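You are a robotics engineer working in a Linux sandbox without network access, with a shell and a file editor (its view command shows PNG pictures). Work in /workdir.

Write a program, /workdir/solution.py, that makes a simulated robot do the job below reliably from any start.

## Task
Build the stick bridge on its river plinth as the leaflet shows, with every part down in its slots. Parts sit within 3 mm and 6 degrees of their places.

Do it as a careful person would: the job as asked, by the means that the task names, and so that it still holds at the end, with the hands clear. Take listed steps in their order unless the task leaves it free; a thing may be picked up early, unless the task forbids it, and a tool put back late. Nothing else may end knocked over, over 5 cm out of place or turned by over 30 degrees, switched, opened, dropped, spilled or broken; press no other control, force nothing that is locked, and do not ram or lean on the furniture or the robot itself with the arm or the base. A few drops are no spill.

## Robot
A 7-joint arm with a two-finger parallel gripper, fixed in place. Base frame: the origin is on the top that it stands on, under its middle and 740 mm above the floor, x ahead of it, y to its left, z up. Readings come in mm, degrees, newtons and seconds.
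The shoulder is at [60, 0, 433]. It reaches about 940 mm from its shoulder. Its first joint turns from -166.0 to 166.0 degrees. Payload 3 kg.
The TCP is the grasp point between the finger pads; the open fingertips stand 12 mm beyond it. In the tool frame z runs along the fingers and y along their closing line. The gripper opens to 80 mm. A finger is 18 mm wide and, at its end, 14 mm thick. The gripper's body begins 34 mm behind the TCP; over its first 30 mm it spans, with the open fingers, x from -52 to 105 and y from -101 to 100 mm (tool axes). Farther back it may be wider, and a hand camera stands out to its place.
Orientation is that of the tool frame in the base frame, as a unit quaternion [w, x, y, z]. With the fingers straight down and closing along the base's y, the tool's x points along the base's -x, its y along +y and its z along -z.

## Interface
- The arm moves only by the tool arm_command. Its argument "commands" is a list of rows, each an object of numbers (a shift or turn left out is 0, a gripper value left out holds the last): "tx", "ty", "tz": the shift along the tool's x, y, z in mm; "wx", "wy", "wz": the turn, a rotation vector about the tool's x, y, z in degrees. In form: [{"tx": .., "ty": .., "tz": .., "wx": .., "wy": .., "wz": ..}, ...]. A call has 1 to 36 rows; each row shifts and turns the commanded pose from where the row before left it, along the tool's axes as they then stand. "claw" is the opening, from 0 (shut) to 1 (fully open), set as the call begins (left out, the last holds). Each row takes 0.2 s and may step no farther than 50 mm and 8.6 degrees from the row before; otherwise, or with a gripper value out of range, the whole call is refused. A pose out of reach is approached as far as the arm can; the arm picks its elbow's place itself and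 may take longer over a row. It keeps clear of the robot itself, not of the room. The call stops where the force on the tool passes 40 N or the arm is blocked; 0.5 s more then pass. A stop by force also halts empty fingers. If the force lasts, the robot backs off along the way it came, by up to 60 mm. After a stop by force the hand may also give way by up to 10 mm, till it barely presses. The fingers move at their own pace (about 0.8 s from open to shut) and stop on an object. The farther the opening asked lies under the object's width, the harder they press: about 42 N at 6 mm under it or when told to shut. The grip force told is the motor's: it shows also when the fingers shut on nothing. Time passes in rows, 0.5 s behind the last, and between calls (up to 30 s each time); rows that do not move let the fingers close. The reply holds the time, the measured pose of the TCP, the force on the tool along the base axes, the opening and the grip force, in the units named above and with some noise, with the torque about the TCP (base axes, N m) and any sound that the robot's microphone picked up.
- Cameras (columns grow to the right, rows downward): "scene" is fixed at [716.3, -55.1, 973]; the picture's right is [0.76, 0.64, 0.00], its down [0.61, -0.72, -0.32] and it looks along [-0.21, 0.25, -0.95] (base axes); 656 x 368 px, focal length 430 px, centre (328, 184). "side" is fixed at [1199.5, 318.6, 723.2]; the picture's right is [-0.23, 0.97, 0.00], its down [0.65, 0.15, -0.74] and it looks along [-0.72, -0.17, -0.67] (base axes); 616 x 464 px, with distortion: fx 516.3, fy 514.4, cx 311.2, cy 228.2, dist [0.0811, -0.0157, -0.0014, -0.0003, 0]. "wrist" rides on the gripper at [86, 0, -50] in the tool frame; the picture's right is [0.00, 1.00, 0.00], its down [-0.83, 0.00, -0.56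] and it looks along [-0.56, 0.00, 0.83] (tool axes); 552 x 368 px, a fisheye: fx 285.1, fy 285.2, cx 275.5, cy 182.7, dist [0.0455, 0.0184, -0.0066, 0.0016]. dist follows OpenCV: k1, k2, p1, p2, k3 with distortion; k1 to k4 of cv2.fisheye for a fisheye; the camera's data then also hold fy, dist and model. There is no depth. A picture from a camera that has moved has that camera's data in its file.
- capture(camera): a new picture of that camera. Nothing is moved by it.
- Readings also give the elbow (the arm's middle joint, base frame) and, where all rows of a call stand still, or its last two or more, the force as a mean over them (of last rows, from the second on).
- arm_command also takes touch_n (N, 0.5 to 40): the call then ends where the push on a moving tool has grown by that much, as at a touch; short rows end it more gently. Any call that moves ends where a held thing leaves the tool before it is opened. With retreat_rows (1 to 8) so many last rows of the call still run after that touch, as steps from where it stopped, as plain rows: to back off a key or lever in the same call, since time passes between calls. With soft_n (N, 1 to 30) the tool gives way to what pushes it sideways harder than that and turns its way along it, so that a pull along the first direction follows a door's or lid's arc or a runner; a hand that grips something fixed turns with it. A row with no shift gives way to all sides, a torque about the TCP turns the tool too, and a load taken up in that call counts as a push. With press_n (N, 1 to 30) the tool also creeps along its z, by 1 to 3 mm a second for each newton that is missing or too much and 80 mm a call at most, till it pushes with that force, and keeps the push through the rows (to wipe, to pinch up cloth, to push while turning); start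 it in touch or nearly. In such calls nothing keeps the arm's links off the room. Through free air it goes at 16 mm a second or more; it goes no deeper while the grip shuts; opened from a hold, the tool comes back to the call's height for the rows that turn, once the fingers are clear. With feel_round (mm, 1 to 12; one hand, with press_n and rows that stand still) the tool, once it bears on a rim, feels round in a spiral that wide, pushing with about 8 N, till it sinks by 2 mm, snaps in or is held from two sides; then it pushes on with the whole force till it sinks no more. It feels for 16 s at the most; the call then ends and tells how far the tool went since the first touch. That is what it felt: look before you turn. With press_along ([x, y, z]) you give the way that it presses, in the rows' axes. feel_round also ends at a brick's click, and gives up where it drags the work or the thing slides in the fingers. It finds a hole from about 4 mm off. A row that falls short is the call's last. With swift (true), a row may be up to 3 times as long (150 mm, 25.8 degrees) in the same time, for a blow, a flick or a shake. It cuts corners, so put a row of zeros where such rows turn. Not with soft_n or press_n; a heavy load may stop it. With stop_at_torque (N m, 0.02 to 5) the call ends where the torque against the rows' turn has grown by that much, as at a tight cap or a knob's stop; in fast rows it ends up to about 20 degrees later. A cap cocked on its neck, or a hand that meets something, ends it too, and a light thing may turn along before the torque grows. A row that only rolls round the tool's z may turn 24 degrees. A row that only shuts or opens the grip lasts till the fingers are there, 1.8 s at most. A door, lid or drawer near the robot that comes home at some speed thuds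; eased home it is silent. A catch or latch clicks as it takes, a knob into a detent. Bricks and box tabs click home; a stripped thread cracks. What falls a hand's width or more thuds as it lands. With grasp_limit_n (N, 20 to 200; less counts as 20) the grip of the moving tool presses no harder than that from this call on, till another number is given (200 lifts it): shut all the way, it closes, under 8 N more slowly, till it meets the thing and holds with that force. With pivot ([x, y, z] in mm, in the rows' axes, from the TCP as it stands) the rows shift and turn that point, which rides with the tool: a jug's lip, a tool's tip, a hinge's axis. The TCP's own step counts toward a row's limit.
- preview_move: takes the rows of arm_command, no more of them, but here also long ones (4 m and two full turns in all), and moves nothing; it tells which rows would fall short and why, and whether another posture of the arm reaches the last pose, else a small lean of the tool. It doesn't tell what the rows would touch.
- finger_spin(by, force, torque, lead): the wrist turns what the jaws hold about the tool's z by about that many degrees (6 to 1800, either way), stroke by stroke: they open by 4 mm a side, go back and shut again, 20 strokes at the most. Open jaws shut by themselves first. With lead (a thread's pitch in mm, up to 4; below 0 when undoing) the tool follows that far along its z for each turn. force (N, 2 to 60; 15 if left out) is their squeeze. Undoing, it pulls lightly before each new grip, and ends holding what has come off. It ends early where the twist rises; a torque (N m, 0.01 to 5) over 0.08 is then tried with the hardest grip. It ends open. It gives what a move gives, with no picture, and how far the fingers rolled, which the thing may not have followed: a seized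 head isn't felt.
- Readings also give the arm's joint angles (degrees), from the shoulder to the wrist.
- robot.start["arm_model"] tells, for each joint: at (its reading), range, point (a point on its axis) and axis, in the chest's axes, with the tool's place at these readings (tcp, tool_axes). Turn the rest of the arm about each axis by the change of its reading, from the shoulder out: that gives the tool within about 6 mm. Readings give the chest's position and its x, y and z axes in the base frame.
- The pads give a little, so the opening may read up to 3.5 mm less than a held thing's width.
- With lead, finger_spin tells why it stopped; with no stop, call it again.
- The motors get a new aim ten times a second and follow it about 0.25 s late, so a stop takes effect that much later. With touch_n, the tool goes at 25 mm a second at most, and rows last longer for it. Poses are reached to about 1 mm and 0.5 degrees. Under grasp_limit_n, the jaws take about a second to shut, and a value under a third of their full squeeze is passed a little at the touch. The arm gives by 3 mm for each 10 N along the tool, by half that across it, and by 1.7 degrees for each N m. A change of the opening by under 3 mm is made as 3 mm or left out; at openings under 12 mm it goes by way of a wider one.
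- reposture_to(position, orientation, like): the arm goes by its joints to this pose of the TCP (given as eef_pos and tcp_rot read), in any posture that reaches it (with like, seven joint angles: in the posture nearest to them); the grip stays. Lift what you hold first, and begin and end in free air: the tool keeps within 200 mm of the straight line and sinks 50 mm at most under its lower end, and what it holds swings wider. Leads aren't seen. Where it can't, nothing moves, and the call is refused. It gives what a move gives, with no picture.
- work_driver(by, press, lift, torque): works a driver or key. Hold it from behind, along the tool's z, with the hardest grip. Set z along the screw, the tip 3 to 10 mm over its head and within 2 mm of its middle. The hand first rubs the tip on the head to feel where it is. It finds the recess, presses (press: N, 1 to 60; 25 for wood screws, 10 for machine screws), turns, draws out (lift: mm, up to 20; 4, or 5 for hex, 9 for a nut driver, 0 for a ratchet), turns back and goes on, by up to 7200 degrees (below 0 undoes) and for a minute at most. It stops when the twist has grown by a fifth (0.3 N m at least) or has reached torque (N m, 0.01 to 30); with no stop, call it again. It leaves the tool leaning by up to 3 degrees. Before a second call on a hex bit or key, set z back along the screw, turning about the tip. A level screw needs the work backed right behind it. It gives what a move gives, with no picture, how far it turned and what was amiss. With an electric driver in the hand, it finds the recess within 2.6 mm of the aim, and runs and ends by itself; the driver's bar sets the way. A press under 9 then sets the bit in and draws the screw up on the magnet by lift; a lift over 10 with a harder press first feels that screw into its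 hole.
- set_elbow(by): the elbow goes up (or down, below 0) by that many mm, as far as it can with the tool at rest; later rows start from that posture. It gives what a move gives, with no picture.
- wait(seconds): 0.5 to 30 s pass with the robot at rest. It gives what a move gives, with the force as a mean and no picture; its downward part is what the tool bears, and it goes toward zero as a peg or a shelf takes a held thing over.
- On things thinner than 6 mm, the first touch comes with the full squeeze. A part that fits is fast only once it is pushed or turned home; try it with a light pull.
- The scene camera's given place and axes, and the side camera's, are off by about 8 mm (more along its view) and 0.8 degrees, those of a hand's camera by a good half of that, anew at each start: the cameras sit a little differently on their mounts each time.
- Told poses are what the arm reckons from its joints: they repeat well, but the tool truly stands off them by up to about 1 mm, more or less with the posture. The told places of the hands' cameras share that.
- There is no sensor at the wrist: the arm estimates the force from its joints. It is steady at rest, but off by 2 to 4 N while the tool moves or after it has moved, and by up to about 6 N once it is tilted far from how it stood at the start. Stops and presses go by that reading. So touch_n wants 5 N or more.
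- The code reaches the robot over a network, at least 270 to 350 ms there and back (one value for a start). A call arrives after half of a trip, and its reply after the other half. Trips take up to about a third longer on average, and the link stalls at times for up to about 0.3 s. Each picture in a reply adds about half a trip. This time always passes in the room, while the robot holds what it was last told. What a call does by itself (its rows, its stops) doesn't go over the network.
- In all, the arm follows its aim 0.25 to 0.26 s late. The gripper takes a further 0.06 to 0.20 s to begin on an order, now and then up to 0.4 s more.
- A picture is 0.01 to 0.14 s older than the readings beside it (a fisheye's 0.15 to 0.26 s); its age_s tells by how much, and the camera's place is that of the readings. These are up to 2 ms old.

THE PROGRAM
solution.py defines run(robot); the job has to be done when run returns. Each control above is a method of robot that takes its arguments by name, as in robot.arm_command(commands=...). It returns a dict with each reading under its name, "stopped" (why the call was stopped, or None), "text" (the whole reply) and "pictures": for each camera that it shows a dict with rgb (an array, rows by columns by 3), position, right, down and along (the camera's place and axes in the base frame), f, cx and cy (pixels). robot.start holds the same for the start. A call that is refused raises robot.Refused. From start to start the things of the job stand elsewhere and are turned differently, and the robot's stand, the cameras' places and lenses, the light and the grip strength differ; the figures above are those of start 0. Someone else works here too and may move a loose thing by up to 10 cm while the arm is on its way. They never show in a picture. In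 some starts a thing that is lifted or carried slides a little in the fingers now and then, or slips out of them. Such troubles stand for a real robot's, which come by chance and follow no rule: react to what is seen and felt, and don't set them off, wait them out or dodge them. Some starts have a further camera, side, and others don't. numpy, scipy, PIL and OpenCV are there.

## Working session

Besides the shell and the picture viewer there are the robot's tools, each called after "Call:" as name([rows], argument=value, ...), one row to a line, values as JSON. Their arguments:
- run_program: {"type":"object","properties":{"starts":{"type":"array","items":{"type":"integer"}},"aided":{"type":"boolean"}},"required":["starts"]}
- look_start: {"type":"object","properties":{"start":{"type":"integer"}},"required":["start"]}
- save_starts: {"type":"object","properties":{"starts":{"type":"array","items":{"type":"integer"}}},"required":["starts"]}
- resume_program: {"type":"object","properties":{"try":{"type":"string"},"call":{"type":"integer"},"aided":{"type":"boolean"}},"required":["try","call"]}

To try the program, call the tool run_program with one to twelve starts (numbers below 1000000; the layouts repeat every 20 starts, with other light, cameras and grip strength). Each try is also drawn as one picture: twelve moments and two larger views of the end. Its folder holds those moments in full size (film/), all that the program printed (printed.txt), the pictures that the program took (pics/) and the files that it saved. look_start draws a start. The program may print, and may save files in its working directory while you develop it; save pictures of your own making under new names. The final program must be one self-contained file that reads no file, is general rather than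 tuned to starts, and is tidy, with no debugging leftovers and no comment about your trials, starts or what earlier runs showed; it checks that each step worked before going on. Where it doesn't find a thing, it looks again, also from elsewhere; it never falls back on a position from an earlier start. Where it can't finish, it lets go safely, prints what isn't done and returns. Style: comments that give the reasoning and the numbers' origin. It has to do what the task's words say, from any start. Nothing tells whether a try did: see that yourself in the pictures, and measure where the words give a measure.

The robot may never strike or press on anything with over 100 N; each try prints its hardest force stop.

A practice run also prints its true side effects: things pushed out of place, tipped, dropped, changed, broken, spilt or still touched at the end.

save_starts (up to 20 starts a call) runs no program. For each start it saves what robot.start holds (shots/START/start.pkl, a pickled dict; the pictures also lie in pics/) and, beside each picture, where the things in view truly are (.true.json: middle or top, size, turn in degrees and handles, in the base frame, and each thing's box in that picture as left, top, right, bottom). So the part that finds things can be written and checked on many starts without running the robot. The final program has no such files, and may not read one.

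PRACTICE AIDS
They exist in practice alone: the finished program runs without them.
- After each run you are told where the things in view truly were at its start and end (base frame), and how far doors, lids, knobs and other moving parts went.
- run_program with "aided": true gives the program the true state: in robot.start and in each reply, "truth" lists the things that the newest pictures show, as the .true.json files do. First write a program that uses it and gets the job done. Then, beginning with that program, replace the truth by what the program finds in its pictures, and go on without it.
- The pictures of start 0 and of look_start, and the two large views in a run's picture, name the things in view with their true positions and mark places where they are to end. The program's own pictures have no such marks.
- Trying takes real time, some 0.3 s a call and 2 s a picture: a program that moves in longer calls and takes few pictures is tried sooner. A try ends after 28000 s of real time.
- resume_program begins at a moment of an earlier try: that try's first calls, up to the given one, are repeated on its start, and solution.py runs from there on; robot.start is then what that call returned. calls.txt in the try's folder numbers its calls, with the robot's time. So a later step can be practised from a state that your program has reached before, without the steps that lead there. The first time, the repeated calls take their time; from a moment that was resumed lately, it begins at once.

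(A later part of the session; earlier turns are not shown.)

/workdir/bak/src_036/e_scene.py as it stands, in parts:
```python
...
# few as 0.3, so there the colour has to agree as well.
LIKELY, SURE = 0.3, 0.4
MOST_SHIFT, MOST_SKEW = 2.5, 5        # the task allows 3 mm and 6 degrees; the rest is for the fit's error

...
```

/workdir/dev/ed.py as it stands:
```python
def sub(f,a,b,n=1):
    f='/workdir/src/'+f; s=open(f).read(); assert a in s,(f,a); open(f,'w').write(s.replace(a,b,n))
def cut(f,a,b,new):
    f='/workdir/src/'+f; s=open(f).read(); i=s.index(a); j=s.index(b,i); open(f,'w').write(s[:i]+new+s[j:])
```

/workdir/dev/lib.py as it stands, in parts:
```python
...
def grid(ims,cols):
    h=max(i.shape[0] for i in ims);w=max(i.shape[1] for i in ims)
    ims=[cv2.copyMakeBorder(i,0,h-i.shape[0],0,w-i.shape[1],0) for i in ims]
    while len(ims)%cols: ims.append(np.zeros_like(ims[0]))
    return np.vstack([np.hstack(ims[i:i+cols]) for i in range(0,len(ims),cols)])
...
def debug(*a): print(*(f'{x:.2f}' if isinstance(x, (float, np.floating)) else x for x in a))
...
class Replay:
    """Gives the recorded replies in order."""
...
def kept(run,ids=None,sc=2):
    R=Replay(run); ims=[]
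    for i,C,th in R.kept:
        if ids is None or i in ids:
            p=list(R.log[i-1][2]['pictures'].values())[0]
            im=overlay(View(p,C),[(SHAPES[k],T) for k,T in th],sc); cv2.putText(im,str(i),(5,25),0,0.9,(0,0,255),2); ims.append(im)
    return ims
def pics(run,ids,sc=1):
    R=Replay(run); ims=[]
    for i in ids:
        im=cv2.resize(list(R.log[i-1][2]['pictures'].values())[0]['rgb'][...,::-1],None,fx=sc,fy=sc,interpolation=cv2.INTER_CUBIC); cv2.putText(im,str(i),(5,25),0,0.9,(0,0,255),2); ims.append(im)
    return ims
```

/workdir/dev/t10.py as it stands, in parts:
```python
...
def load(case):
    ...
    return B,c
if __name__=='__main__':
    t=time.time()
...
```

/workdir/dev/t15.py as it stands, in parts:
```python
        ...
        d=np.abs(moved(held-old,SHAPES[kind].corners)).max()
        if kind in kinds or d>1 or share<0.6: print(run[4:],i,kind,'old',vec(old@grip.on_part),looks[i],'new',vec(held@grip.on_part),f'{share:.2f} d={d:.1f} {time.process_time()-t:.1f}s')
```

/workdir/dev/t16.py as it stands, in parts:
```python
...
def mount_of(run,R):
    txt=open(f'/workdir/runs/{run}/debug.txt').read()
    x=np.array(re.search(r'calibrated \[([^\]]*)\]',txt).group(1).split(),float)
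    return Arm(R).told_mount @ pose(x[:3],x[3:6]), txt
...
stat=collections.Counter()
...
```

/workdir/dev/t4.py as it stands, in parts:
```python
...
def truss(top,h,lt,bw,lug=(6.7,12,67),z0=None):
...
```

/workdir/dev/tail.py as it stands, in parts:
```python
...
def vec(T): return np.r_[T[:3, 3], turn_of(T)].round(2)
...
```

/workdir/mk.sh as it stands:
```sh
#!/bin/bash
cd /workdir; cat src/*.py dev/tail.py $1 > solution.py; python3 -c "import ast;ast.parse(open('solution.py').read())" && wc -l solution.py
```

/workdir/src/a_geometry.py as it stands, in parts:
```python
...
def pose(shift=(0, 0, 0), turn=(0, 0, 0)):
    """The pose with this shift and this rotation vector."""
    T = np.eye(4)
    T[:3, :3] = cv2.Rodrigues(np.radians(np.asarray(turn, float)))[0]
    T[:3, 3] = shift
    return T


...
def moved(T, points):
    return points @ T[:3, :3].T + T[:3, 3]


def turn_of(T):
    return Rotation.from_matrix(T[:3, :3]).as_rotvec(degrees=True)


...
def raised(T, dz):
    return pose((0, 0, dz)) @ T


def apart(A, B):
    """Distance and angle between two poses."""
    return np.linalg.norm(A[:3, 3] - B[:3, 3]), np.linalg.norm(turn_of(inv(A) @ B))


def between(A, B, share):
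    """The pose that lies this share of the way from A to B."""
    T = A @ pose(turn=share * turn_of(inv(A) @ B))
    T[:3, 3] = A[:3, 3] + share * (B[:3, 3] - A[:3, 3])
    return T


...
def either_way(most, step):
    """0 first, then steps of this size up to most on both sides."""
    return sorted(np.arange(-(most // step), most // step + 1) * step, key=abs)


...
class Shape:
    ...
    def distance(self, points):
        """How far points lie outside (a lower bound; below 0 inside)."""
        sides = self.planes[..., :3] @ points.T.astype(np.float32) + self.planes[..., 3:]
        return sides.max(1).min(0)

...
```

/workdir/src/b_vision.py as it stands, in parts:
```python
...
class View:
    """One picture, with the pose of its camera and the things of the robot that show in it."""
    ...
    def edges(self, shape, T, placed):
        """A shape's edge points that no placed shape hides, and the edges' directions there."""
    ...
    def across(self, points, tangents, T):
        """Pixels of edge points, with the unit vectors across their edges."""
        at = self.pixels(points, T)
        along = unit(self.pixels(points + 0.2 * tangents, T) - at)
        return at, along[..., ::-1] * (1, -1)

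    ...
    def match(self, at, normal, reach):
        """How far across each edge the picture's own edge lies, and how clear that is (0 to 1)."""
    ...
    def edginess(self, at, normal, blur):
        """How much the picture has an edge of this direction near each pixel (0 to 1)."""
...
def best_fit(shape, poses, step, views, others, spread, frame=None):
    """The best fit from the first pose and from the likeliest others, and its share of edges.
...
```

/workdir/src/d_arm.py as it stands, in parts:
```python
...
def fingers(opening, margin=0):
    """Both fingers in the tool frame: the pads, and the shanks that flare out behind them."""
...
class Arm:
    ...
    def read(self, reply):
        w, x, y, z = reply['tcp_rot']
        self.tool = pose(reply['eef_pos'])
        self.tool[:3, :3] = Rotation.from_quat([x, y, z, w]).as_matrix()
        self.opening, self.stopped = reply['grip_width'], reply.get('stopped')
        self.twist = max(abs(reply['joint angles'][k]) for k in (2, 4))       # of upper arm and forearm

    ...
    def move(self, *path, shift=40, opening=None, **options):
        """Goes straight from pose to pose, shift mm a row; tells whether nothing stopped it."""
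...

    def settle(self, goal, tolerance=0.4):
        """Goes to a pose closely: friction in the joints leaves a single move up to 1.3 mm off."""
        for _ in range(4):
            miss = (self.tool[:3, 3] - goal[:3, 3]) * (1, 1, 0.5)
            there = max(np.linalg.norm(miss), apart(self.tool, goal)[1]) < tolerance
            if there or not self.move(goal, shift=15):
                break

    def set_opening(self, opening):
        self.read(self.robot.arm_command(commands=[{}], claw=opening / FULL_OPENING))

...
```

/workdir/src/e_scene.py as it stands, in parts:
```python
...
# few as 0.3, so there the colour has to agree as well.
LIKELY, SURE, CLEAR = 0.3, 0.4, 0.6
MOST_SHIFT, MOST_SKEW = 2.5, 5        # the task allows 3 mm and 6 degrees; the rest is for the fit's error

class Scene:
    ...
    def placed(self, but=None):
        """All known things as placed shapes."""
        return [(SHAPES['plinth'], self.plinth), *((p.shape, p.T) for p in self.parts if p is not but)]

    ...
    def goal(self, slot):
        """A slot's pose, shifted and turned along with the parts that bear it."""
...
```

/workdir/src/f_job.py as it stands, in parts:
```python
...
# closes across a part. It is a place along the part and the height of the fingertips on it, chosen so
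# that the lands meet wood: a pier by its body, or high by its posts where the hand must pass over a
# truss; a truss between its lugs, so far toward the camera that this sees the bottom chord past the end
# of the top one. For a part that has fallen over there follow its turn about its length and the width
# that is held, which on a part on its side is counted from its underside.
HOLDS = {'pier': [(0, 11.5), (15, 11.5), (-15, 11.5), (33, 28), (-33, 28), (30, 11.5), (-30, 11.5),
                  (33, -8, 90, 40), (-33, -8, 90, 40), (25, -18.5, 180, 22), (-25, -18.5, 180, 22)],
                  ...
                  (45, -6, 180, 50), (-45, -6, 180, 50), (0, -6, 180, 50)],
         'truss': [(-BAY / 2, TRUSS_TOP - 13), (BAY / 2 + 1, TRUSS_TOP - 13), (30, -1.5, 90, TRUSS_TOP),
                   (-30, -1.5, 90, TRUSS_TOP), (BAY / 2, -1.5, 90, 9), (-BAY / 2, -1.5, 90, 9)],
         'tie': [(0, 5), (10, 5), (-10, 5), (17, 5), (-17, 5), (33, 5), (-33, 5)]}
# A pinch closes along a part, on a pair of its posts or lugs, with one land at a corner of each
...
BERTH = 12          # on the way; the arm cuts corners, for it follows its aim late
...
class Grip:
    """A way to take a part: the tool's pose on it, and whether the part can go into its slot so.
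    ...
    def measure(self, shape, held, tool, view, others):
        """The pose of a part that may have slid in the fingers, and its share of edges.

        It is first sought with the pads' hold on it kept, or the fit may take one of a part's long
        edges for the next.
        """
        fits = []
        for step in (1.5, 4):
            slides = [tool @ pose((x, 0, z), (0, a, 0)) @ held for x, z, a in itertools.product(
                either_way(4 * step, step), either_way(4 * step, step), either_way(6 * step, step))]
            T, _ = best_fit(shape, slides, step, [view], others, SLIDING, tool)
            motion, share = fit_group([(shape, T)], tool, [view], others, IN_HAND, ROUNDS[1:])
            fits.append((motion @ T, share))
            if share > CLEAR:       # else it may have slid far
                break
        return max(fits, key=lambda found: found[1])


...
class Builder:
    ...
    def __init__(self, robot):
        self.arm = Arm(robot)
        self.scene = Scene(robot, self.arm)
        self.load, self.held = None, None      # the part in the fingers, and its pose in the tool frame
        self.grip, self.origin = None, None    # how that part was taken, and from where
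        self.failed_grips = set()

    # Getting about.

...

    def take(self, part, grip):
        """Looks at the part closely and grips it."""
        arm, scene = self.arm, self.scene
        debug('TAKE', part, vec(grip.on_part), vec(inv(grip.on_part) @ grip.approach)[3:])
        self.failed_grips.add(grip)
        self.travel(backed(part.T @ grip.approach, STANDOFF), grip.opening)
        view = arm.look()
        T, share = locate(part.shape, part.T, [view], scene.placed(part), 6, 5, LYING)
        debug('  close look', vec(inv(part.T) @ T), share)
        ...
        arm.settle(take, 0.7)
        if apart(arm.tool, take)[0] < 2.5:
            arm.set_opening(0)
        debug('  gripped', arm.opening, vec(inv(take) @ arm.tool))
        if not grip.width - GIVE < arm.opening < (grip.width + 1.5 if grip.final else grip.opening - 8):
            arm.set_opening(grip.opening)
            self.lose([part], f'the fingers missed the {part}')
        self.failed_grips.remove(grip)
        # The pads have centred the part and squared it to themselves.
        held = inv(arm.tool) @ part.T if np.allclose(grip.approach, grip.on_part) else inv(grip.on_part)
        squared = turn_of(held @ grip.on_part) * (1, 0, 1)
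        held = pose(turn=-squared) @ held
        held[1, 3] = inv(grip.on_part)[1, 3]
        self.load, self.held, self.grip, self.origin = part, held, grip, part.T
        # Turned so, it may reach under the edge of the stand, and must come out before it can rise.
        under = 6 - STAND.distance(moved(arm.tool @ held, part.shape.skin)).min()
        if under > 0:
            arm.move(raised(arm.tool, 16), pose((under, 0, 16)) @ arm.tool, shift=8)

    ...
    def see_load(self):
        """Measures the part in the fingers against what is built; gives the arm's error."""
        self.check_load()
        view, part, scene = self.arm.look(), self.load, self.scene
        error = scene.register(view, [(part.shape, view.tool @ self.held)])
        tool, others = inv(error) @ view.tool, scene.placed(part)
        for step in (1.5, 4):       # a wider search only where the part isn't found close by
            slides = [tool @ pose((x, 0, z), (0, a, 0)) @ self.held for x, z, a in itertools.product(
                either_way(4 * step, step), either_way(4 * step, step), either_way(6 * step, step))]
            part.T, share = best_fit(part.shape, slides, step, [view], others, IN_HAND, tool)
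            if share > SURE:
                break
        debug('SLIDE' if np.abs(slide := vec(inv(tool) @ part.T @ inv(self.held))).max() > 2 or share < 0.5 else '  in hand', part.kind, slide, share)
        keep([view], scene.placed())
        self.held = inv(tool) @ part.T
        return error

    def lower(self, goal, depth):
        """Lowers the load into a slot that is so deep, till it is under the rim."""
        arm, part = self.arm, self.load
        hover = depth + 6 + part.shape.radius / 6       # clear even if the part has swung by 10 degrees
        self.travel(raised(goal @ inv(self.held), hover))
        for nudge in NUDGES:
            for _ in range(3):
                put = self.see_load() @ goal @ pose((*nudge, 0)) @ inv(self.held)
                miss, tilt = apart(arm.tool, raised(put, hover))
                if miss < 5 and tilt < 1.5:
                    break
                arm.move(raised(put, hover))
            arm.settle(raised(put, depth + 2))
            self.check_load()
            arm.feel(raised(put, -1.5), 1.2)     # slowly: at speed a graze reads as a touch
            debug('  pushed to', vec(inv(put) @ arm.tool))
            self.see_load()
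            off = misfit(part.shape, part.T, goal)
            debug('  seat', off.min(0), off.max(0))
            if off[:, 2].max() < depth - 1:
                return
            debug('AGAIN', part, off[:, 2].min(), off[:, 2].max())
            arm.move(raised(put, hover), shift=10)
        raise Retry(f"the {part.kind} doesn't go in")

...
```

```bash
cd /workdir/dev && cp ../bak/src_036/* ../src/ && cat > t17.py <<'E'
from lib import *
import re
exec(open('t16.py').read().split('def slides')[0].split('import re')[1])
def squared(grip, held, centre):
    held = pose(turn=-turn_of(held @ grip.on_part) * (1, 0, 1)) @ held
    return pose((0, centre - (held @ grip.on_part)[1, 3], 0)) @ held
def search(shape,held,tool,view,others,step,n=4,m=6,astep=None):
    astep=astep or step
    xs=[pose((x,0,z)) for x,z in itertools.product(either_way(n*step,step),repeat=2)]
    sw=[pose(turn=(0,a,0))@held for a in either_way(m*step,astep)]
    poses=(tool@np.array(xs)[:,None]@np.array(sw)).reshape(-1,4,4)
    return best_fit(shape,poses,step,[view],others,IN_HAND,tool)
rng=np.random.default_rng(1); stat=collections.Counter(); tm=collections.Counter()
for run in sys.argv[1:]:
    R=Replay(run); mount,txt=mount_of(run,R)
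    takes=[(int(m.group(1)),m.group(2),np.array(m.group(3).split(),float)) for m in re.finditer(r'\[(\d+)\] TAKE (\w+) at \([^)]*\) \[([^\]]*)\]',txt)]
    looks={int(m.group(1)):float(m.group(2)) for m in re.finditer(r'\[(\d+)\] (?:SLIDE|  in hand) \w+ \[[^\]]*\] ([\d.]+)',txt)}
    last=None
    for i,C,th in R.kept:
        if i not in looks: continue
        at,kind,v=[t for t in takes if t[0]<i][-1]
        grip=Grip(pose(v[:3],v[3:]),6,0,True); shape=SHAPES[kind]
        if last==at: continue
        last=at; held=inv(grip.on_part)
        tool=C@inv(mount); r=R.log[i-1][2]
        op=[x[2]['grip_width'] for x in R.log[:i] if 'grip_width' in x[2]][-1]
        view=View(r['pictures']['wrist'],C,tool,[(fingers(round(op),1),tool)])
        things=[(SHAPES[k],T) for k,T in th]
        j=min((n for n,(k,T) in enumerate(th) if k==kind),key=lambda n:np.linalg.norm(th[n][1][:3,3]-(tool@held)[:3,3]))
        others=things[:j]+things[j+1:]; true=th[j][1]; held=inv(tool)@true
        for rep in range(3 if kind=='truss' else 1):
            off=pose((rng.uniform(-5,5),0,rng.uniform(3,9)),(0,rng.choice((-1,1))*rng.uniform(8,16),0))
            start=squared(grip,inv(off)@held,(held@grip.on_part)[1,3])
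            res={}
            for k,a in dict(near=(1.5,),w4=(4,),w2=(2,7,10),w2f=(2,7,10,1),w15=(1.5,9,13,1)).items():
                t=time.process_time(); res[k]=search(shape,start,tool,view,others,*a); tm[k]+=time.process_time()-t
            d={k:np.abs(moved(true-r[0],shape.corners)).max() for k,r in res.items()}
            stat[kind]+=1
            for k in d: stat[kind,k]+=d[k]>2.5
            if kind=='truss' and (d['w2f']>2.5 or res['near'][1]>0.5 and d['near']>2.5): print(run[4:],i,kind,looks[i],' '.join(f'{k} {res[k][1]:.2f}/{d[k]:.1f}' for k in res))
for kind in ('pier','deck','truss','tie'): print(kind,stat[kind],{k:int(stat[kind,k]) for k in res})
print({k:round(v/sum(stat[q] for q in ('pier','deck','truss','tie')),2) for k,v in tm.items()})
E
(python3 t17.py 036_start30{0,1,2,3,6} > /tmp/a.txt &  python3 t17.py 036_start3{07,08,09,10,11} > /tmp/b.txt; wait); cut -c1-170 /tmp/a.txt /tmp/b.txt
```

```text
start300 149 truss 0.71 near 0.58/9.5 w4 0.47/34.7 w2 0.45/11.4 w2f 0.39/26.9 w15 0.70/0.0
start300 149 truss 0.71 near 0.65/8.8 w4 0.49/32.6 w2 0.46/14.7 w2f 0.46/14.7 w15 0.59/12.3
start300 174 truss 0.72 near 0.59/9.9 w4 0.42/22.6 w2 0.42/22.6 w2f 0.42/22.6 w15 0.42/22.6
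start300 174 truss 0.72 near 0.55/37.3 w4 0.55/37.3 w2 0.55/37.3 w2f 0.55/37.3 w15 0.55/37.3
start300 174 truss 0.72 near 0.56/34.7 w4 0.56/34.7 w2 0.56/34.7 w2f 0.56/34.7 w15 0.56/34.7
start301 154 truss 0.63 near 0.49/15.3 w4 0.42/13.0 w2 0.49/22.6 w2f 0.50/21.1 w15 0.62/3.1
start301 154 truss 0.63 near 0.62/3.2 w4 0.43/34.9 w2 0.54/7.2 w2f 0.55/7.6 w15 0.62/3.0
start301 154 truss 0.63 near 0.44/48.6 w4 0.40/34.7 w2 0.42/38.2 w2f 0.40/34.7 w15 0.40/34.7
start301 177 truss 0.64 near 0.56/22.5 w4 0.56/22.5 w2 0.56/22.5 w2f 0.56/22.5 w15 0.64/0.1
start301 177 truss 0.64 near 0.65/0.3 w4 0.52/25.1 w2 0.52/25.1 w2f 0.52/25.1 w15 0.65/0.2
start302 189 truss 0.63 near 0.46/39.0 w4 0.46/39.0 w2 0.46/39.0 w2f 0.46/39.0 w15 0.46/39.0
start302 189 truss 0.63 near 0.64/9.1 w4 0.45/35.9 w2 0.45/30.0 w2f 0.45/30.0 w15 0.63/9.0
start302 189 truss 0.63 near 0.45/38.8 w4 0.45/38.8 w2 0.45/38.8 w2f 0.45/38.8 w15 0.45/38.8
start302 213 truss 0.69 near 0.68/3.5 w4 0.42/23.9 w2 0.48/29.7 w2f 0.48/29.7 w15 0.60/9.5
start302 213 truss 0.69 near 0.49/31.6 w4 0.54/41.2 w2 0.55/34.5 w2f 0.55/34.5 w15 0.68/3.5
start302 213 truss 0.69 near 0.48/37.2 w4 0.48/37.2 w2 0.48/37.2 w2f 0.48/37.2 w15 0.48/37.2
start303 151 truss 0.65 near 0.64/1.2 w4 0.48/80.1 w2 0.48/82.5 w2f 0.48/82.5 w15 0.65/0.6
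start303 151 truss 0.65 near 0.63/16.8 w4 0.49/33.5 w2 0.65/0.1 w2f 0.65/0.1 w15 0.54/29.0
start303 151 truss 0.65 near 0.64/0.1 w4 0.55/28.9 w2 0.55/28.9 w2f 0.55/28.9 w15 0.65/0.4
start303 173 truss 0.69 near 0.62/22.9 w4 0.55/45.2 w2 0.62/17.4 w2f 0.62/17.5 w15 0.62/17.4
start303 173 truss 0.69 near 0.66/6.5 w4 0.42/25.4 w2 0.58/27.2 w2f 0.42/25.4 w15 0.42/25.4
start306 153 truss 0.66 near 0.61/24.2 w4 0.61/24.2 w2 0.61/24.2 w2f 0.61/24.2 w15 0.61/24.2
start306 153 truss 0.66 near 0.66/1.7 w4 0.42/22.6 w2 0.42/22.6 w2f 0.42/22.6 w15 0.63/9.2
start306 153 truss 0.66 near 0.43/64.1 w4 0.41/34.2 w2 0.43/59.9 w2f 0.43/59.5 w15 0.43/59.5
start306 175 truss 0.65 near 0.56/18.1 w4 0.56/18.1 w2 0.56/18.1 w2f 0.56/18.1 w15 0.56/18.1
start306 175 truss 0.65 near 0.65/0.0 w4 0.49/24.1 w2 0.49/24.1 w2f 0.49/24.1 w15 0.65/0.1
start306 175 truss 0.65 near 0.47/35.1 w4 0.47/35.1 w2 0.47/35.1 w2f 0.47/35.1 w15 0.47/35.1
pier 15 {'near': 7, 'w4': 4, 'w2': 0, 'w2f': 1, 'w15': 0}
deck 10 {'near': 1, 'w4': 4, 'w2': 0, 'w2f': 0, 'w15': 0}
truss 30 {'near': 23, 'w4': 30, 'w2': 26, 'w2f': 26, 'w15': 21}
tie 15 {'near': 8, 'w4': 8, 'w2': 6, 'w2f': 4, 'w15': 3}
{'near': 0.17, 'w4': 0.17, 'w2': 0.23, 'w2f': 0.3, 'w15': 0.4}
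start307 151 truss 0.59 near 0.59/0.2 w4 0.44/21.3 w2 0.43/6.1 w2f 0.44/21.3 w15 0.44/21.3
start307 151 truss 0.59 near 0.56/13.0 w4 0.48/37.8 w2 0.48/37.8 w2f 0.48/37.8 w15 0.48/37.8
start307 151 truss 0.59 near 0.57/8.2 w4 0.51/38.9 w2 0.51/38.9 w2f 0.51/38.9 w15 0.51/38.9
start307 173 truss 0.66 near 0.63/6.5 w4 0.48/7.5 w2 0.49/34.2 w2f 0.49/34.0 w15 0.48/34.6
start307 173 truss 0.66 near 0.66/0.2 w4 0.60/27.4 w2 0.60/27.4 w2f 0.60/27.4 w15 0.69/0.4
start308 175 truss 0.61 near 0.46/33.4 w4 0.57/20.0 w2 0.59/2.7 w2f 0.59/2.7 w15 0.58/3.1
start308 175 truss 0.61 near 0.61/0.0 w4 0.50/25.1 w2 0.45/21.2 w2f 0.45/21.2 w15 0.45/21.2
start308 175 truss 0.61 near 0.57/33.9 w4 0.52/32.0 w2 0.52/32.0 w2f 0.52/32.0 w15 0.52/32.0
start308 201 truss 0.65 near 0.51/9.0 w4 0.49/19.0 w2 0.49/8.9 w2f 0.50/9.7 w15 0.49/16.0
start308 201 truss 0.65 near 0.65/1.0 w4 0.47/30.6 w2 0.47/30.6 w2f 0.47/30.6 w15 0.65/0.5
start308 201 truss 0.65 near 0.65/1.2 w4 0.53/23.8 w2 0.53/23.8 w2f 0.53/23.8 w15 0.63/1.3
start309 291 truss 0.68 near 0.48/40.2 w4 0.55/96.7 w2 0.55/94.1 w2f 0.55/94.1 w15 0.48/40.2
start309 291 truss 0.68 near 0.67/0.1 w4 0.48/31.5 w2 0.48/31.5 w2f 0.48/31.5 w15 0.48/31.5
start309 291 truss 0.68 near 0.52/35.1 w4 0.52/35.1 w2 0.52/35.1 w2f 0.52/35.1 w15 0.52/35.1
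start309 315 truss 0.7 near 0.70/0.1 w4 0.49/21.2 w2 0.49/21.2 w2f 0.49/21.2 w15 0.49/21.2
start309 315 truss 0.7 near 0.58/14.2 w4 0.61/12.8 w2 0.58/23.6 w2f 0.58/23.6 w15 0.58/23.6
start309 315 truss 0.7 near 0.46/40.0 w4 0.54/75.6 w2 0.52/101.6 w2f 0.52/101.6 w15 0.52/99.2
start310 159 truss 0.58 near 0.48/23.4 w4 0.36/43.6 w2 0.36/43.6 w2f 0.36/43.6 w15 0.58/1.0
start310 159 truss 0.58 near 0.41/39.4 w4 0.41/39.4 w2 0.41/39.4 w2f 0.41/39.4 w15 0.41/39.4
start310 159 truss 0.58 near 0.56/7.6 w4 0.47/29.7 w2 0.47/29.7 w2f 0.47/29.7 w15 0.58/0.6
start310 186 truss 0.65 near 0.58/22.0 w4 0.41/35.3 w2 0.59/10.7 w2f 0.59/10.7 w15 0.60/10.8
start310 186 truss 0.65 near 0.65/0.2 w4 0.45/25.5 w2 0.60/10.7 w2f 0.60/10.7 w15 0.60/10.8
start310 186 truss 0.65 near 0.55/6.5 w4 0.47/6.7 w2 0.60/10.7 w2f 0.60/10.7 w15 0.61/10.8
start311 171 truss 0.71 near 0.64/28.5 w4 0.64/28.5 w2 0.64/28.5 w2f 0.64/28.5 w15 0.64/28.5
start311 171 truss 0.71 near 0.71/0.0 w4 0.51/8.8 w2 0.53/20.2 w2f 0.53/20.2 w15 0.67/11.6
start311 171 truss 0.71 near 0.71/1.0 w4 0.62/29.9 w2 0.62/29.9 w2f 0.64/17.4 w15 0.62/29.9
start311 216 truss 0.7 near 0.63/16.4 w4 0.50/31.7 w2 0.50/31.7 w2f 0.50/31.7 w15 0.70/1.0
start311 216 truss 0.7 near 0.71/0.0 w4 0.53/43.4 w2 0.45/18.2 w2f 0.45/18.2 w15 0.45/18.2
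start311 216 truss 0.7 near 0.67/5.5 w4 0.54/34.6 w2 0.54/34.6 w2f 0.54/34.6 w15 0.54/34.6
pier 15 {'near': 5, 'w4': 3, 'w2': 0, 'w2f': 0, 'w15': 0}
deck 10 {'near': 3, 'w4': 7, 'w2': 1, 'w2f': 1, 'w15': 0}
truss 30 {'near': 18, 'w4': 30, 'w2': 29, 'w2f': 29, 'w15': 23}
tie 15 {'near': 7, 'w4': 6, 'w2': 6, 'w2f': 7, 'w15': 5}
{'near': 0.17, 'w4': 0.17, 'w2': 0.24, 'w2f': 0.31, 'w15': 0.42}
```

```bash
cd /workdir/dev && python3 - <<'E'
from lib import *
ims=[]
for run,i in (('036_start300',149),('036_start307',151),('036_start310',186)):
    ims.append(pics(run,[i],2)[0][:,400:720]); ims.append(kept(run,[i],2)[0][:,400:720])
import os
fs=sorted(glob.glob('/workdir/runs/037_start304/pics/*wrist.png'))
cv2.imwrite('/tmp/a.png',grid(ims,6))
E
```

```text
(no output)
```

View /tmp/a.png

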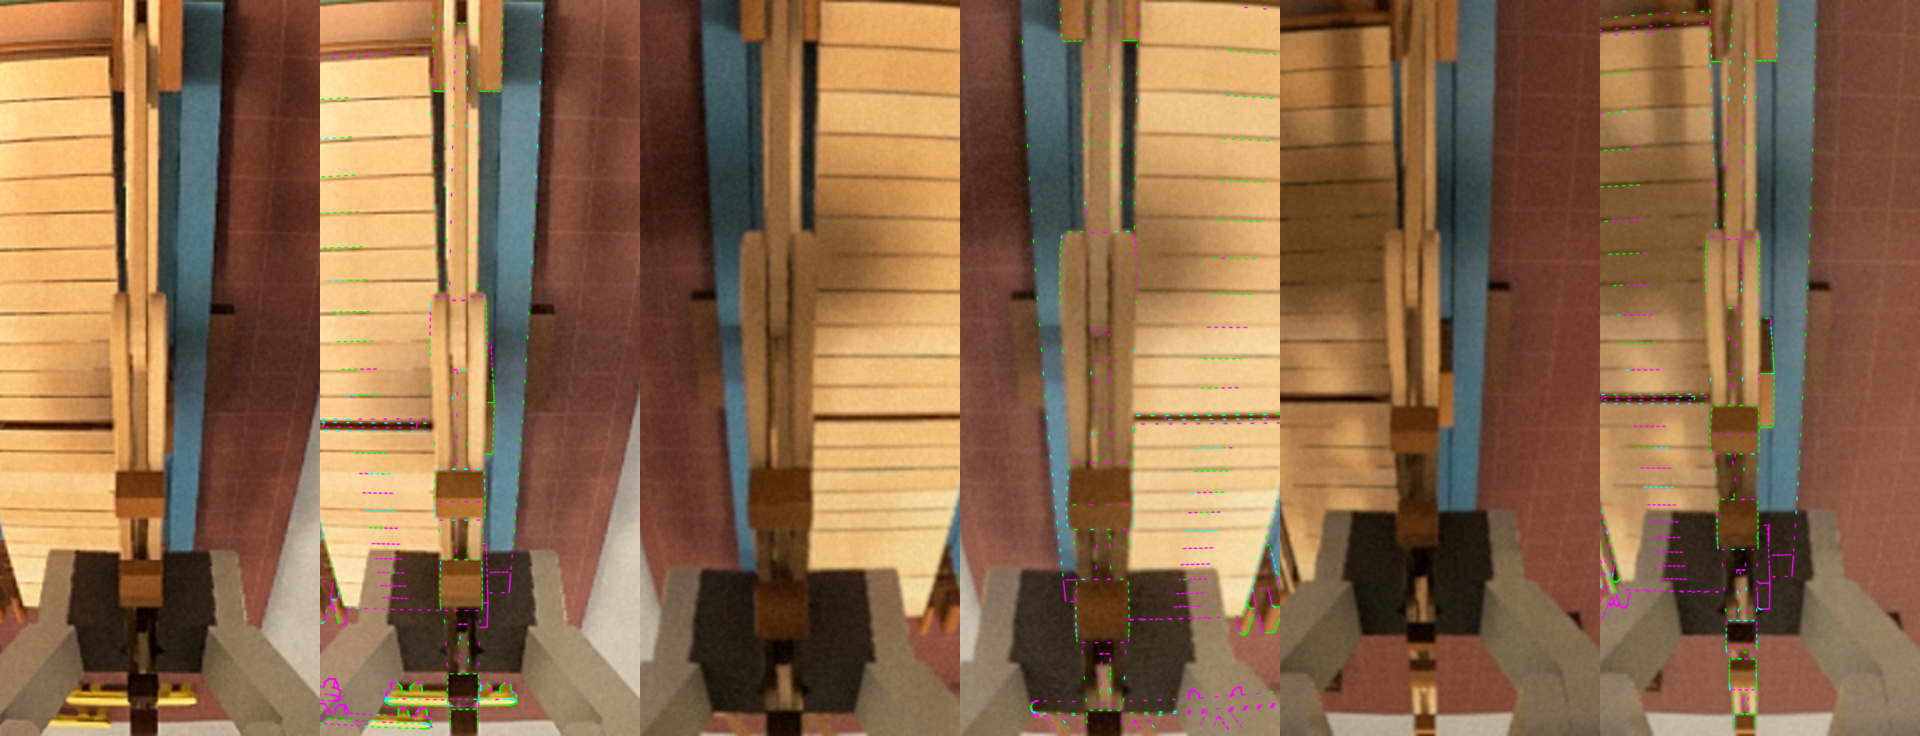

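```bash
cd /workdir/dev && cat > inhand.py <<'E'
from lib import *
import re
def mount_of(run,R):
    txt=open(f'/workdir/runs/{run}/debug.txt').read()
    x=np.array(re.search(r'calibrated \[([^\]]*)\]',txt).group(1).split(),float)
    return Arm(R).told_mount @ pose(x[:3],x[3:6]), txt
def cases(runs,first=True):
  for run in runs:
    R=Replay(run); mount,txt=mount_of(run,R)
    takes=[(int(m.group(1)),m.group(2),np.array(m.group(3).split(),float)) for m in re.finditer(r'\[(\d+)\] TAKE (\w+) at \([^)]*\) \[([^\]]*)\]',txt)]
    looks={int(m.group(1)):float(m.group(2)) for m in re.finditer(r'\[(\d+)\] (?:SLIDE|  in hand) \w+ \[[^\]]*\] ([\d.]+)',txt)}
    last=None
    for i,C,th in R.kept:
        if i not in looks: continue
        at,kind,v=[t for t in takes if t[0]<i][-1]
        if last==at and first: continue
        last=at; on_part=pose(v[:3],v[3:]); tool=C@inv(mount)
        op=[x[2]['grip_width'] for x in R.log[:i] if 'grip_width' in x[2]][-1]
        j=min((n for n,(k,T) in enumerate(th) if k==kind),key=lambda n:np.linalg.norm(th[n][1][:3,3]-(tool@inv(on_part))[:3,3]))
        yield dict(name=f'{run[:3]}_{run[9:]}/{i}',kind=kind,on_part=on_part,tool=tool,C=C,op=op,pic=R.log[i-1][2]['pictures']['wrist'],true=th[j][1],others=th[:j]+th[j+1:],share=looks[i])
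if __name__=='__main__':
    runs=[r.split('/')[-1] for r in sorted(glob.glob('/workdir/runs/03[056]_*')) if r[-3:] not in ('312','304')]
    cs=list(cases(runs)); pickle.dump(cs,open('/tmp/inhand.pkl','wb')); print(collections.Counter(c['kind'] for c in cs))
E
python3 inhand.py; cat > t18.py <<'E'
from lib import *
def squared(on_part, held, centre):
    held = pose(turn=-turn_of(held @ on_part) * (1, 0, 1)) @ held
    return pose((0, centre - (held @ on_part)[1, 3], 0)) @ held
def cross_score(shape,poses,view,others,blur,at0=None,power=2,floor=0.0):
    T0=poses[0] if at0 is None else at0
    points,tangents=view.edges(shape,T0,[(shape,T0),*others])
    _,n=view.across(points,tangents,T0); w=np.abs(n[:,1])**power+floor
    use=np.argsort(-w)[:100]; use=use[w[use]>0.2]
    points,tangents,w=points[use],tangents[use],w[use]
    turns=poses[:,:3,:3].transpose(0,2,1)
    at,normal=view.across(points@turns+poses[:,None,:3,3],tangents@turns,np.eye(4))
    return view.edginess(at,normal,blur)@w/w.sum(), len(w)
if __name__=='__main__':
  for c in pickle.load(open('/tmp/inhand.pkl','rb')):
    if c['kind']!='truss': continue
    shape=SHAPES['truss']; tool=c['tool']; view=View(c['pic'],c['C'],tool,[(fingers(round(c['op']),1),tool)])
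    others=[(SHAPES[k],T) for k,T in c['others']]; held=inv(tool)@c['true']
    t=time.process_time()
    g=np.array(list(itertools.product(either_way(10,1),either_way(12,0.5),either_way(20,1))))
    xs=np.array([pose((x,0,z)) for x,z in itertools.product(either_way(10,1),either_way(12,0.5))])
    sw=np.array([pose(turn=(0,a,0))@held for a in either_way(20,1)])
    poses=(tool@xs[:,None]@sw).reshape(-1,4,4)
    s,n=cross_score(shape,poses,view,others,1)
    far=np.abs(g[:,2])>=4; k=np.argmax(np.where(far,s,0)); b=s.argmax()
    print(c['name'],n,f'true {s[0]:.2f} best {s[b]:.2f} at',g[b],f'far {s[k]:.2f} at',g[k],f'{time.process_time()-t:.1f}s')
E
python3 t18.py
```

```text
Counter({'pier': 54, 'tie': 53, 'deck': 36, 'truss': 36})
030_242/150 63 true 0.24 best 0.36 at [ -8. -12.  20.] far 0.36 at [ -8. -12.  20.] 1.0s
030_242/174 61 true 0.27 best 0.43 at [-9. -1. 19.] far 0.43 at [-9. -1. 19.] 0.8s
030_246/190 45 true 0.27 best 0.36 at [-4.   1.5 -3. ] far 0.35 at [ 2.   5.5 19. ] 0.6s
030_246/215 53 true 0.23 best 0.26 at [-3.   0.5 -7. ] far 0.26 at [-3.   0.5 -7. ] 0.7s
030_247/169 46 true 0.28 best 0.41 at [ 1. -2. 20.] far 0.41 at [ 1. -2. 20.] 0.6s
030_247/194 45 true 0.42 best 0.42 at [0. 0. 0.] far 0.38 at [-5.   1.5 -4. ] 0.6s
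030_251/148 57 true 0.28 best 0.32 at [ 2. -6. 19.] far 0.32 at [ 2. -6. 19.] 0.8s
030_251/171 57 true 0.29 best 0.37 at [ 2.  -5.5 19. ] far 0.37 at [ 2.  -5.5 19. ] 0.9s
035_262/153 56 true 0.24 best 0.37 at [-10. -11.  16.] far 0.37 at [-10. -11.  16.] 0.7s
035_262/173 57 true 0.19 best 0.36 at [-8.  -4.5 13. ] far 0.36 at [-8.  -4.5 13. ] 0.7s
035_263/152 48 true 0.22 best 0.30 at [-5.  -0.5 12. ] far 0.30 at [-5.  -0.5 12. ] 0.5s
035_263/177 47 true 0.25 best 0.33 at [-7. -5. 12.] far 0.33 at [-7. -5. 12.] 0.6s
035_267/145 39 true 0.24 best 0.29 at [ 0.  1. 20.] far 0.29 at [ 0.  1. 20.] 0.5s
035_267/171 45 true 0.31 best 0.36 at [-2.   0.5 -1. ] far 0.33 at [-10.   3.  20.] 0.6s
035_275/151 48 true 0.31 best 0.33 at [-2.  1. -1.] far 0.30 at [-8.  4. -4.] 0.6s
035_275/171 53 true 0.33 best 0.39 at [-4. -2. 11.] far 0.39 at [-4. -2. 11.] 0.8s
036_300/149 59 true 0.20 best 0.29 at [-6.   3.5 -3. ] far 0.29 at [-7.  3. -5.] 0.7s
036_300/174 54 true 0.22 best 0.41 at [-8.  -0.5 14. ] far 0.41 at [-8.  -0.5 14. ] 0.6s
036_301/154 58 true 0.19 best 0.38 at [-10.  -11.5  17. ] far 0.38 at [-10.  -11.5  17. ] 0.7s
036_301/177 59 true 0.30 best 0.36 at [ -8. -11.  18.] far 0.36 at [ -8. -11.  18.] 0.9s
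036_302/189 52 true 0.28 best 0.33 at [-4.  -0.5 14. ] far 0.33 at [-4.  -0.5 14. ] 0.6s
036_302/213 50 true 0.20 best 0.39 at [-8.  1. 13.] far 0.39 at [-8.  1. 13.] 0.6s
036_303/151 60 true 0.26 best 0.32 at [-9.   0.5  9. ] far 0.32 at [-9.   0.5  9. ] 0.7s
036_303/173 62 true 0.30 best 0.34 at [-7.   1.5  5. ] far 0.34 at [-7.   1.5  5. ] 0.9s
036_306/153 56 true 0.28 best 0.33 at [  3.  -11.5  20. ] far 0.33 at [  3.  -11.5  20. ] 0.6s
036_306/175 62 true 0.24 best 0.24 at [0. 0. 0.] far 0.22 at [0. 0. 5.] 0.7s
036_307/151 45 true 0.22 best 0.34 at [ 9.  -7.5 13. ] far 0.34 at [ 9.  -7.5 13. ] 0.5s
036_307/173 43 true 0.35 best 0.41 at [-4.  2. -2.] far 0.40 at [-6.   2.5 -4. ] 0.6s
036_308/175 53 true 0.27 best 0.41 at [-6.  -8.5 20. ] far 0.41 at [-6.  -8.5 20. ] 0.7s
036_308/201 56 true 0.34 best 0.38 at [-5.  2. -4.] far 0.38 at [-5.  2. -4.] 0.7s
036_309/291 48 true 0.22 best 0.33 at [ 3.  5. 19.] far 0.33 at [ 3.  5. 19.] 0.6s
036_309/315 47 true 0.31 best 0.41 at [-10.  -2.  17.] far 0.41 at [-10.  -2.  17.] 0.6s
036_310/159 59 true 0.22 best 0.36 at [ -9.  -11.5  14. ] far 0.36 at [ -9.  -11.5  14. ] 0.8s
036_310/186 66 true 0.27 best 0.35 at [-6.   2.5  7. ] far 0.35 at [-6.   2.5  7. ] 0.8s
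036_311/171 57 true 0.26 best 0.31 at [-3.  -1.5 13. ] far 0.31 at [-3.  -1.5 13. ] 0.7s
036_311/216 57 true 0.30 best 0.33 at [-2.  1. -1.] far 0.31 at [-1.  -2.5 14. ] 0.8s
```

```bash
cd /workdir && python3 - <<'E'
import re,glob
for f in sorted(glob.glob('runs/0[23]*/debug.txt')):
    t=open(f).read()
    for blk in t.split('TAKE')[1:]:
        h=re.match(r' (\w+) at \([^)]*\) \[([^\]]*)\](?: \[([^\]]*)\])?',blk)
        m=re.search(r'(?:SLIDE|in hand) (\w+)? ?\[([^\]]*)\] ([\d.]+)',blk)
        if h and m:
            v=list(map(float,m.group(2).split()))
            if (v[2]>2.3 or abs(v[4])>3) and f[5:17]!='036_start312': print(f[5:17],h.group(1),'hold',h.group(2).split(),'tw',(h.group(3) or '0 0 0').split()[2],'slide',v[0],v[2],v[4],m.group(3))
E
```

```text
023_start62/ deck hold ['0.', '0.', '7.5', '0.', '180.', '0.'] tw 0 slide -0.25 4.44 0.09 0.74
023_start66/ pier hold ['33.', '0.', '40.', '0.', '180.', '0.'] tw 0 slide 0.57 -0.07 -3.93 0.88
024_start100 deck hold ['0.', '0.', '7.5', '0.', '180.', '0.'] tw 0. slide 0.53 2.51 -0.34 0.75
026_start203 truss hold ['28.5', '-0.', '60.5', '-180.', '0.', '0.'] tw 0. slide 1.31 3.34 5.18 0.64
026_start203 tie hold ['10.', '0.', '17.39', '-0.', '-150.', '-0.'] tw -25.98 slide -1.87 3.76 -9.88 0.98
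026_start208 tie hold ['10.', '0.', '17.39', '-0.', '-150.', '-0.'] tw -25.98 slide -0.49 1.9 -10.9 0.94
026_start210 tie hold ['10.', '0.', '17.39', '-0.', '-150.', '-0.'] tw -25.98 slide -1.74 4.44 -9.49 0.98
029_start227 tie hold ['10.', '0.', '17.39', '-0.', '-150.', '-0.'] tw -25.98 slide -1.67 3.6 -9.79 0.93
029_start229 deck hold ['0.', '0.', '7.5', '0.', '180.', '0.'] tw 0. slide -0.08 4.9 0.27 0.74
029_start235 tie hold ['0.', '0.', '16.64', '169.14', '-0.', '61.56'] tw 22.98 slide 3.37 2.55 0.96 0.98
029_start235 tie hold ['-10.', '0.', '16.64', '169.14', '-0.', '61.56'] tw 22.98 slide 3.05 2.33 1.45 0.98
030_start247 tie hold ['10.', '0.', '17.39', '-0.', '-150.', '-0.'] tw -25.98 slide 3.95 4.05 -9.4 0.97
035_start267 deck hold ['0.', '0.', '7.5', '-180.', '0.', '0.'] tw 0. slide -0.34 4.98 -0.4 0.69
035_start267 truss hold ['28.5', '-0.', '60.5', '-180.', '0.', '0.'] tw 0. slide -0.12 2.38 5.45 0.75
035_start275 truss hold ['28.5', '-0.', '60.5', '-180.', '0.', '0.'] tw 0. slide -2.13 2.55 3.21 0.74
036_start304 deck hold ['0.', '0.', '7.5', '0.', '180.', '0.'] tw 0. slide 0.02 4.22 -0.1 0.80
036_start307 tie hold ['0.', '0.', '16.64', '-0.', '-140.', '-0.'] tw -22.98 slide 2.39 2.5 0.28 0.98
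036_start308 deck hold ['15.', '0.', '7.5', '0.', '180.', '0.'] tw 0. slide 0.29 0.82 -3.2 0.77
036_start309 truss hold ['-28.5', '0.', '60.5', '0.', '180.', '0.'] tw 0. slide -0.07 2.65 4.09 0.70
036_start310 truss hold ['28.5', '-0.', '60.5', '-180.', '0.', '0.'] tw 0. slide -1.0 2.69 2.94 0.65
```

```bash
cd /workdir/dev && python3 - <<'E'
from ed import *
cut('f_job.py',"# that the lands meet wood: a pier by","HOLDS = {","""# that the lands meet wood: a pier by its body, or high by its posts where the hand must pass over a
# truss. A truss is held only at its middle: held elsewhere it swings as it slides, and its long end
# comes down on a pier. For a part that has fallen over there follow its turn about its length and the
# width that is held, which on a part on its side is counted from its underside.
""")
cut('f_job.py',"         'truss': [(-BAY / 2, TRUSS_TOP - 13)","         'tie': [(0, 5)","""         'truss': [(0, TRUSS_TOP - 13), (30, -1.5, 90, TRUSS_TOP), (-30, -1.5, 90, TRUSS_TOP),
                   (BAY / 2, -1.5, 90, 9), (-BAY / 2, -1.5, 90, 9)],
""")
sub('f_job.py','''        self.failed_grips = set()

''','''        self.centre = 0                        # the y in the tool frame at which the camera sees the pads meet
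        self.failed_grips = set()

''')
cut('f_job.py',"        # The pads have centred the part","        # Turned so, it may reach","""        held = inv(arm.tool) @ part.T if np.allclose(grip.approach, grip.on_part) else inv(grip.on_part)
        self.load, self.grip, self.origin = part, grip, part.T
        self.held = self.squared(held)
""")
sub('f_job.py',"        # Turned so, it may reach under the edge of the stand, and must come out before it can rise.\n        under = 6 - STAND.distance(moved(arm.tool @ held, part.shape.skin)).min()",
"        # Squared, it may reach under the edge of the stand, and must come out before it can rise.\n        under = 6 - STAND.distance(moved(arm.tool @ self.held, part.shape.skin)).min()")
sub('f_job.py','''    def take(self, part, grip):''','''    def squared(self, held):
        """The load's pose in the tool frame, once the pads have squared it and brought it to their centre."""
        held = pose(turn=-turn_of(held @ self.grip.on_part) * (1, 0, 1)) @ held
        return pose((0, self.centre - (held @ self.grip.on_part)[1, 3], 0)) @ held

    def take(self, part, grip):''')
sub('f_job.py',"        tool, others = inv(error) @ view.tool, scene.placed(part)\n","        tool, others, held = inv(error) @ view.tool, scene.placed(part), self.squared(self.held)\n")
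sub('f_job.py',"(0, a, 0)) @ self.held for x, z, a","(0, a, 0)) @ held for x, z, a")
sub('f_job.py',"        self.held = inv(tool) @ part.T\n","        self.held = inv(tool) @ part.T\n        if share > CLEAR:\n            self.centre = (self.held @ self.grip.on_part)[1, 3]\n")
sub('e_scene.py','LIKELY, SURE = 0.3, 0.4\n','LIKELY, SURE, CLEAR = 0.3, 0.4, 0.6\n')
sub('f_job.py',"hover = depth + 6 + part.shape.radius / 6       # clear even if the part has swung by 10 degrees","hover = depth + BERTH + part.shape.radius / 6       # clear even if it has slid, and swung by 10 degrees")
E
cd .. && ./mk.sh && cat dev/t14.py | head -30 && cd dev && python3 t14.py s_029_start{222,227,226,229,231,235} 2>&1 | cut -c1-200 | grep -i -E "truss|start" | head -30
```

```text
1718 solution.py
"""The grips that geometry alone picks over a whole job."""
from t10 import *
def reach(tool):
    back = tool[:3, 3] - 207 * tool[:3, 2] - SHOULDER
    return round(np.linalg.norm(back - 88 * unit(back - (back @ tool[:3, 2]) * tool[:3, 2])))
for n in sys.argv[1:]:
    B,c=load(n); sc=B.scene; B.straighten=lambda:None; out=[]
    def insert(part,grip,slot,goal):
        t=part.T@grip.approach
        last=Stage([g for g in grips(slot.kind) if g.final], [(goal @ same,) * 2 for same in EQUALS], 2.5)
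        count=len({g for g,k in B.ways(part,part.T,last)})
        if grip.cost>=1 or count<12: print(' ',part,'cost',grip.cost,vec(grip.on_part)[[0,3,4,5]].round(),'twist',round(apart(grip.on_part,grip.approach)[1]),'reach',reach(t),reach(backed(t,45)),'roll',round(roll_of(t)),'options',count)
        part.T=goal; part.slot=slot; slot.part=part
    B.insert=insert; print(n)
    for s in sc.slots:
        if not s.part: B.work_on(s)
s_029_start222
  truss at (312, 27, 28) cost 20 [  0. 177.  -0.  31.] twist 0 reach 253 234 roll -96 options 12
s_029_start227
s_029_start226
  truss at (239, -151, 27) cost 20 [  0. 177.  -0.  31.] twist 0 reach 238 217 roll -95 options 10
s_029_start229
  truss at (301, 139, 27) cost 10 [  0. 179.  -0.  16.] twist 0 reach 258 240 roll -75 options 19
s_029_start231
s_029_start235
```

```bash
cd /workdir/dev && python3 - <<'E'
from ed import *
cut('d_arm.py',"    def settle(","    def set_opening",'''    def settle(self, goal, tolerance=0.4, lever=50):
        """Goes to a pose closely, also with what lies a lever's length from the TCP.

        Friction in the joints leaves a single move up to 1.3 mm off, and a small one overshoots by 40 %.
        """
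        for share in (1, 0.7, 0.7, 0.7):
            miss = np.linalg.norm((self.tool[:3, 3] - goal[:3, 3]) * (1, 1, 0.5))
            there = max(miss, lever * np.radians(apart(self.tool, goal)[1])) < tolerance
            debug('   settle', vec(inv(goal) @ self.tool))
            if there or not self.move(between(self.tool, goal, share), shift=15):
                break

''')
sub('f_job.py',"arm.settle(raised(put, depth + 2))","arm.settle(raised(put, depth + 2), lever=part.shape.radius)")
E
cd .. && ./mk.sh
```

```text
1722 solution.py
```

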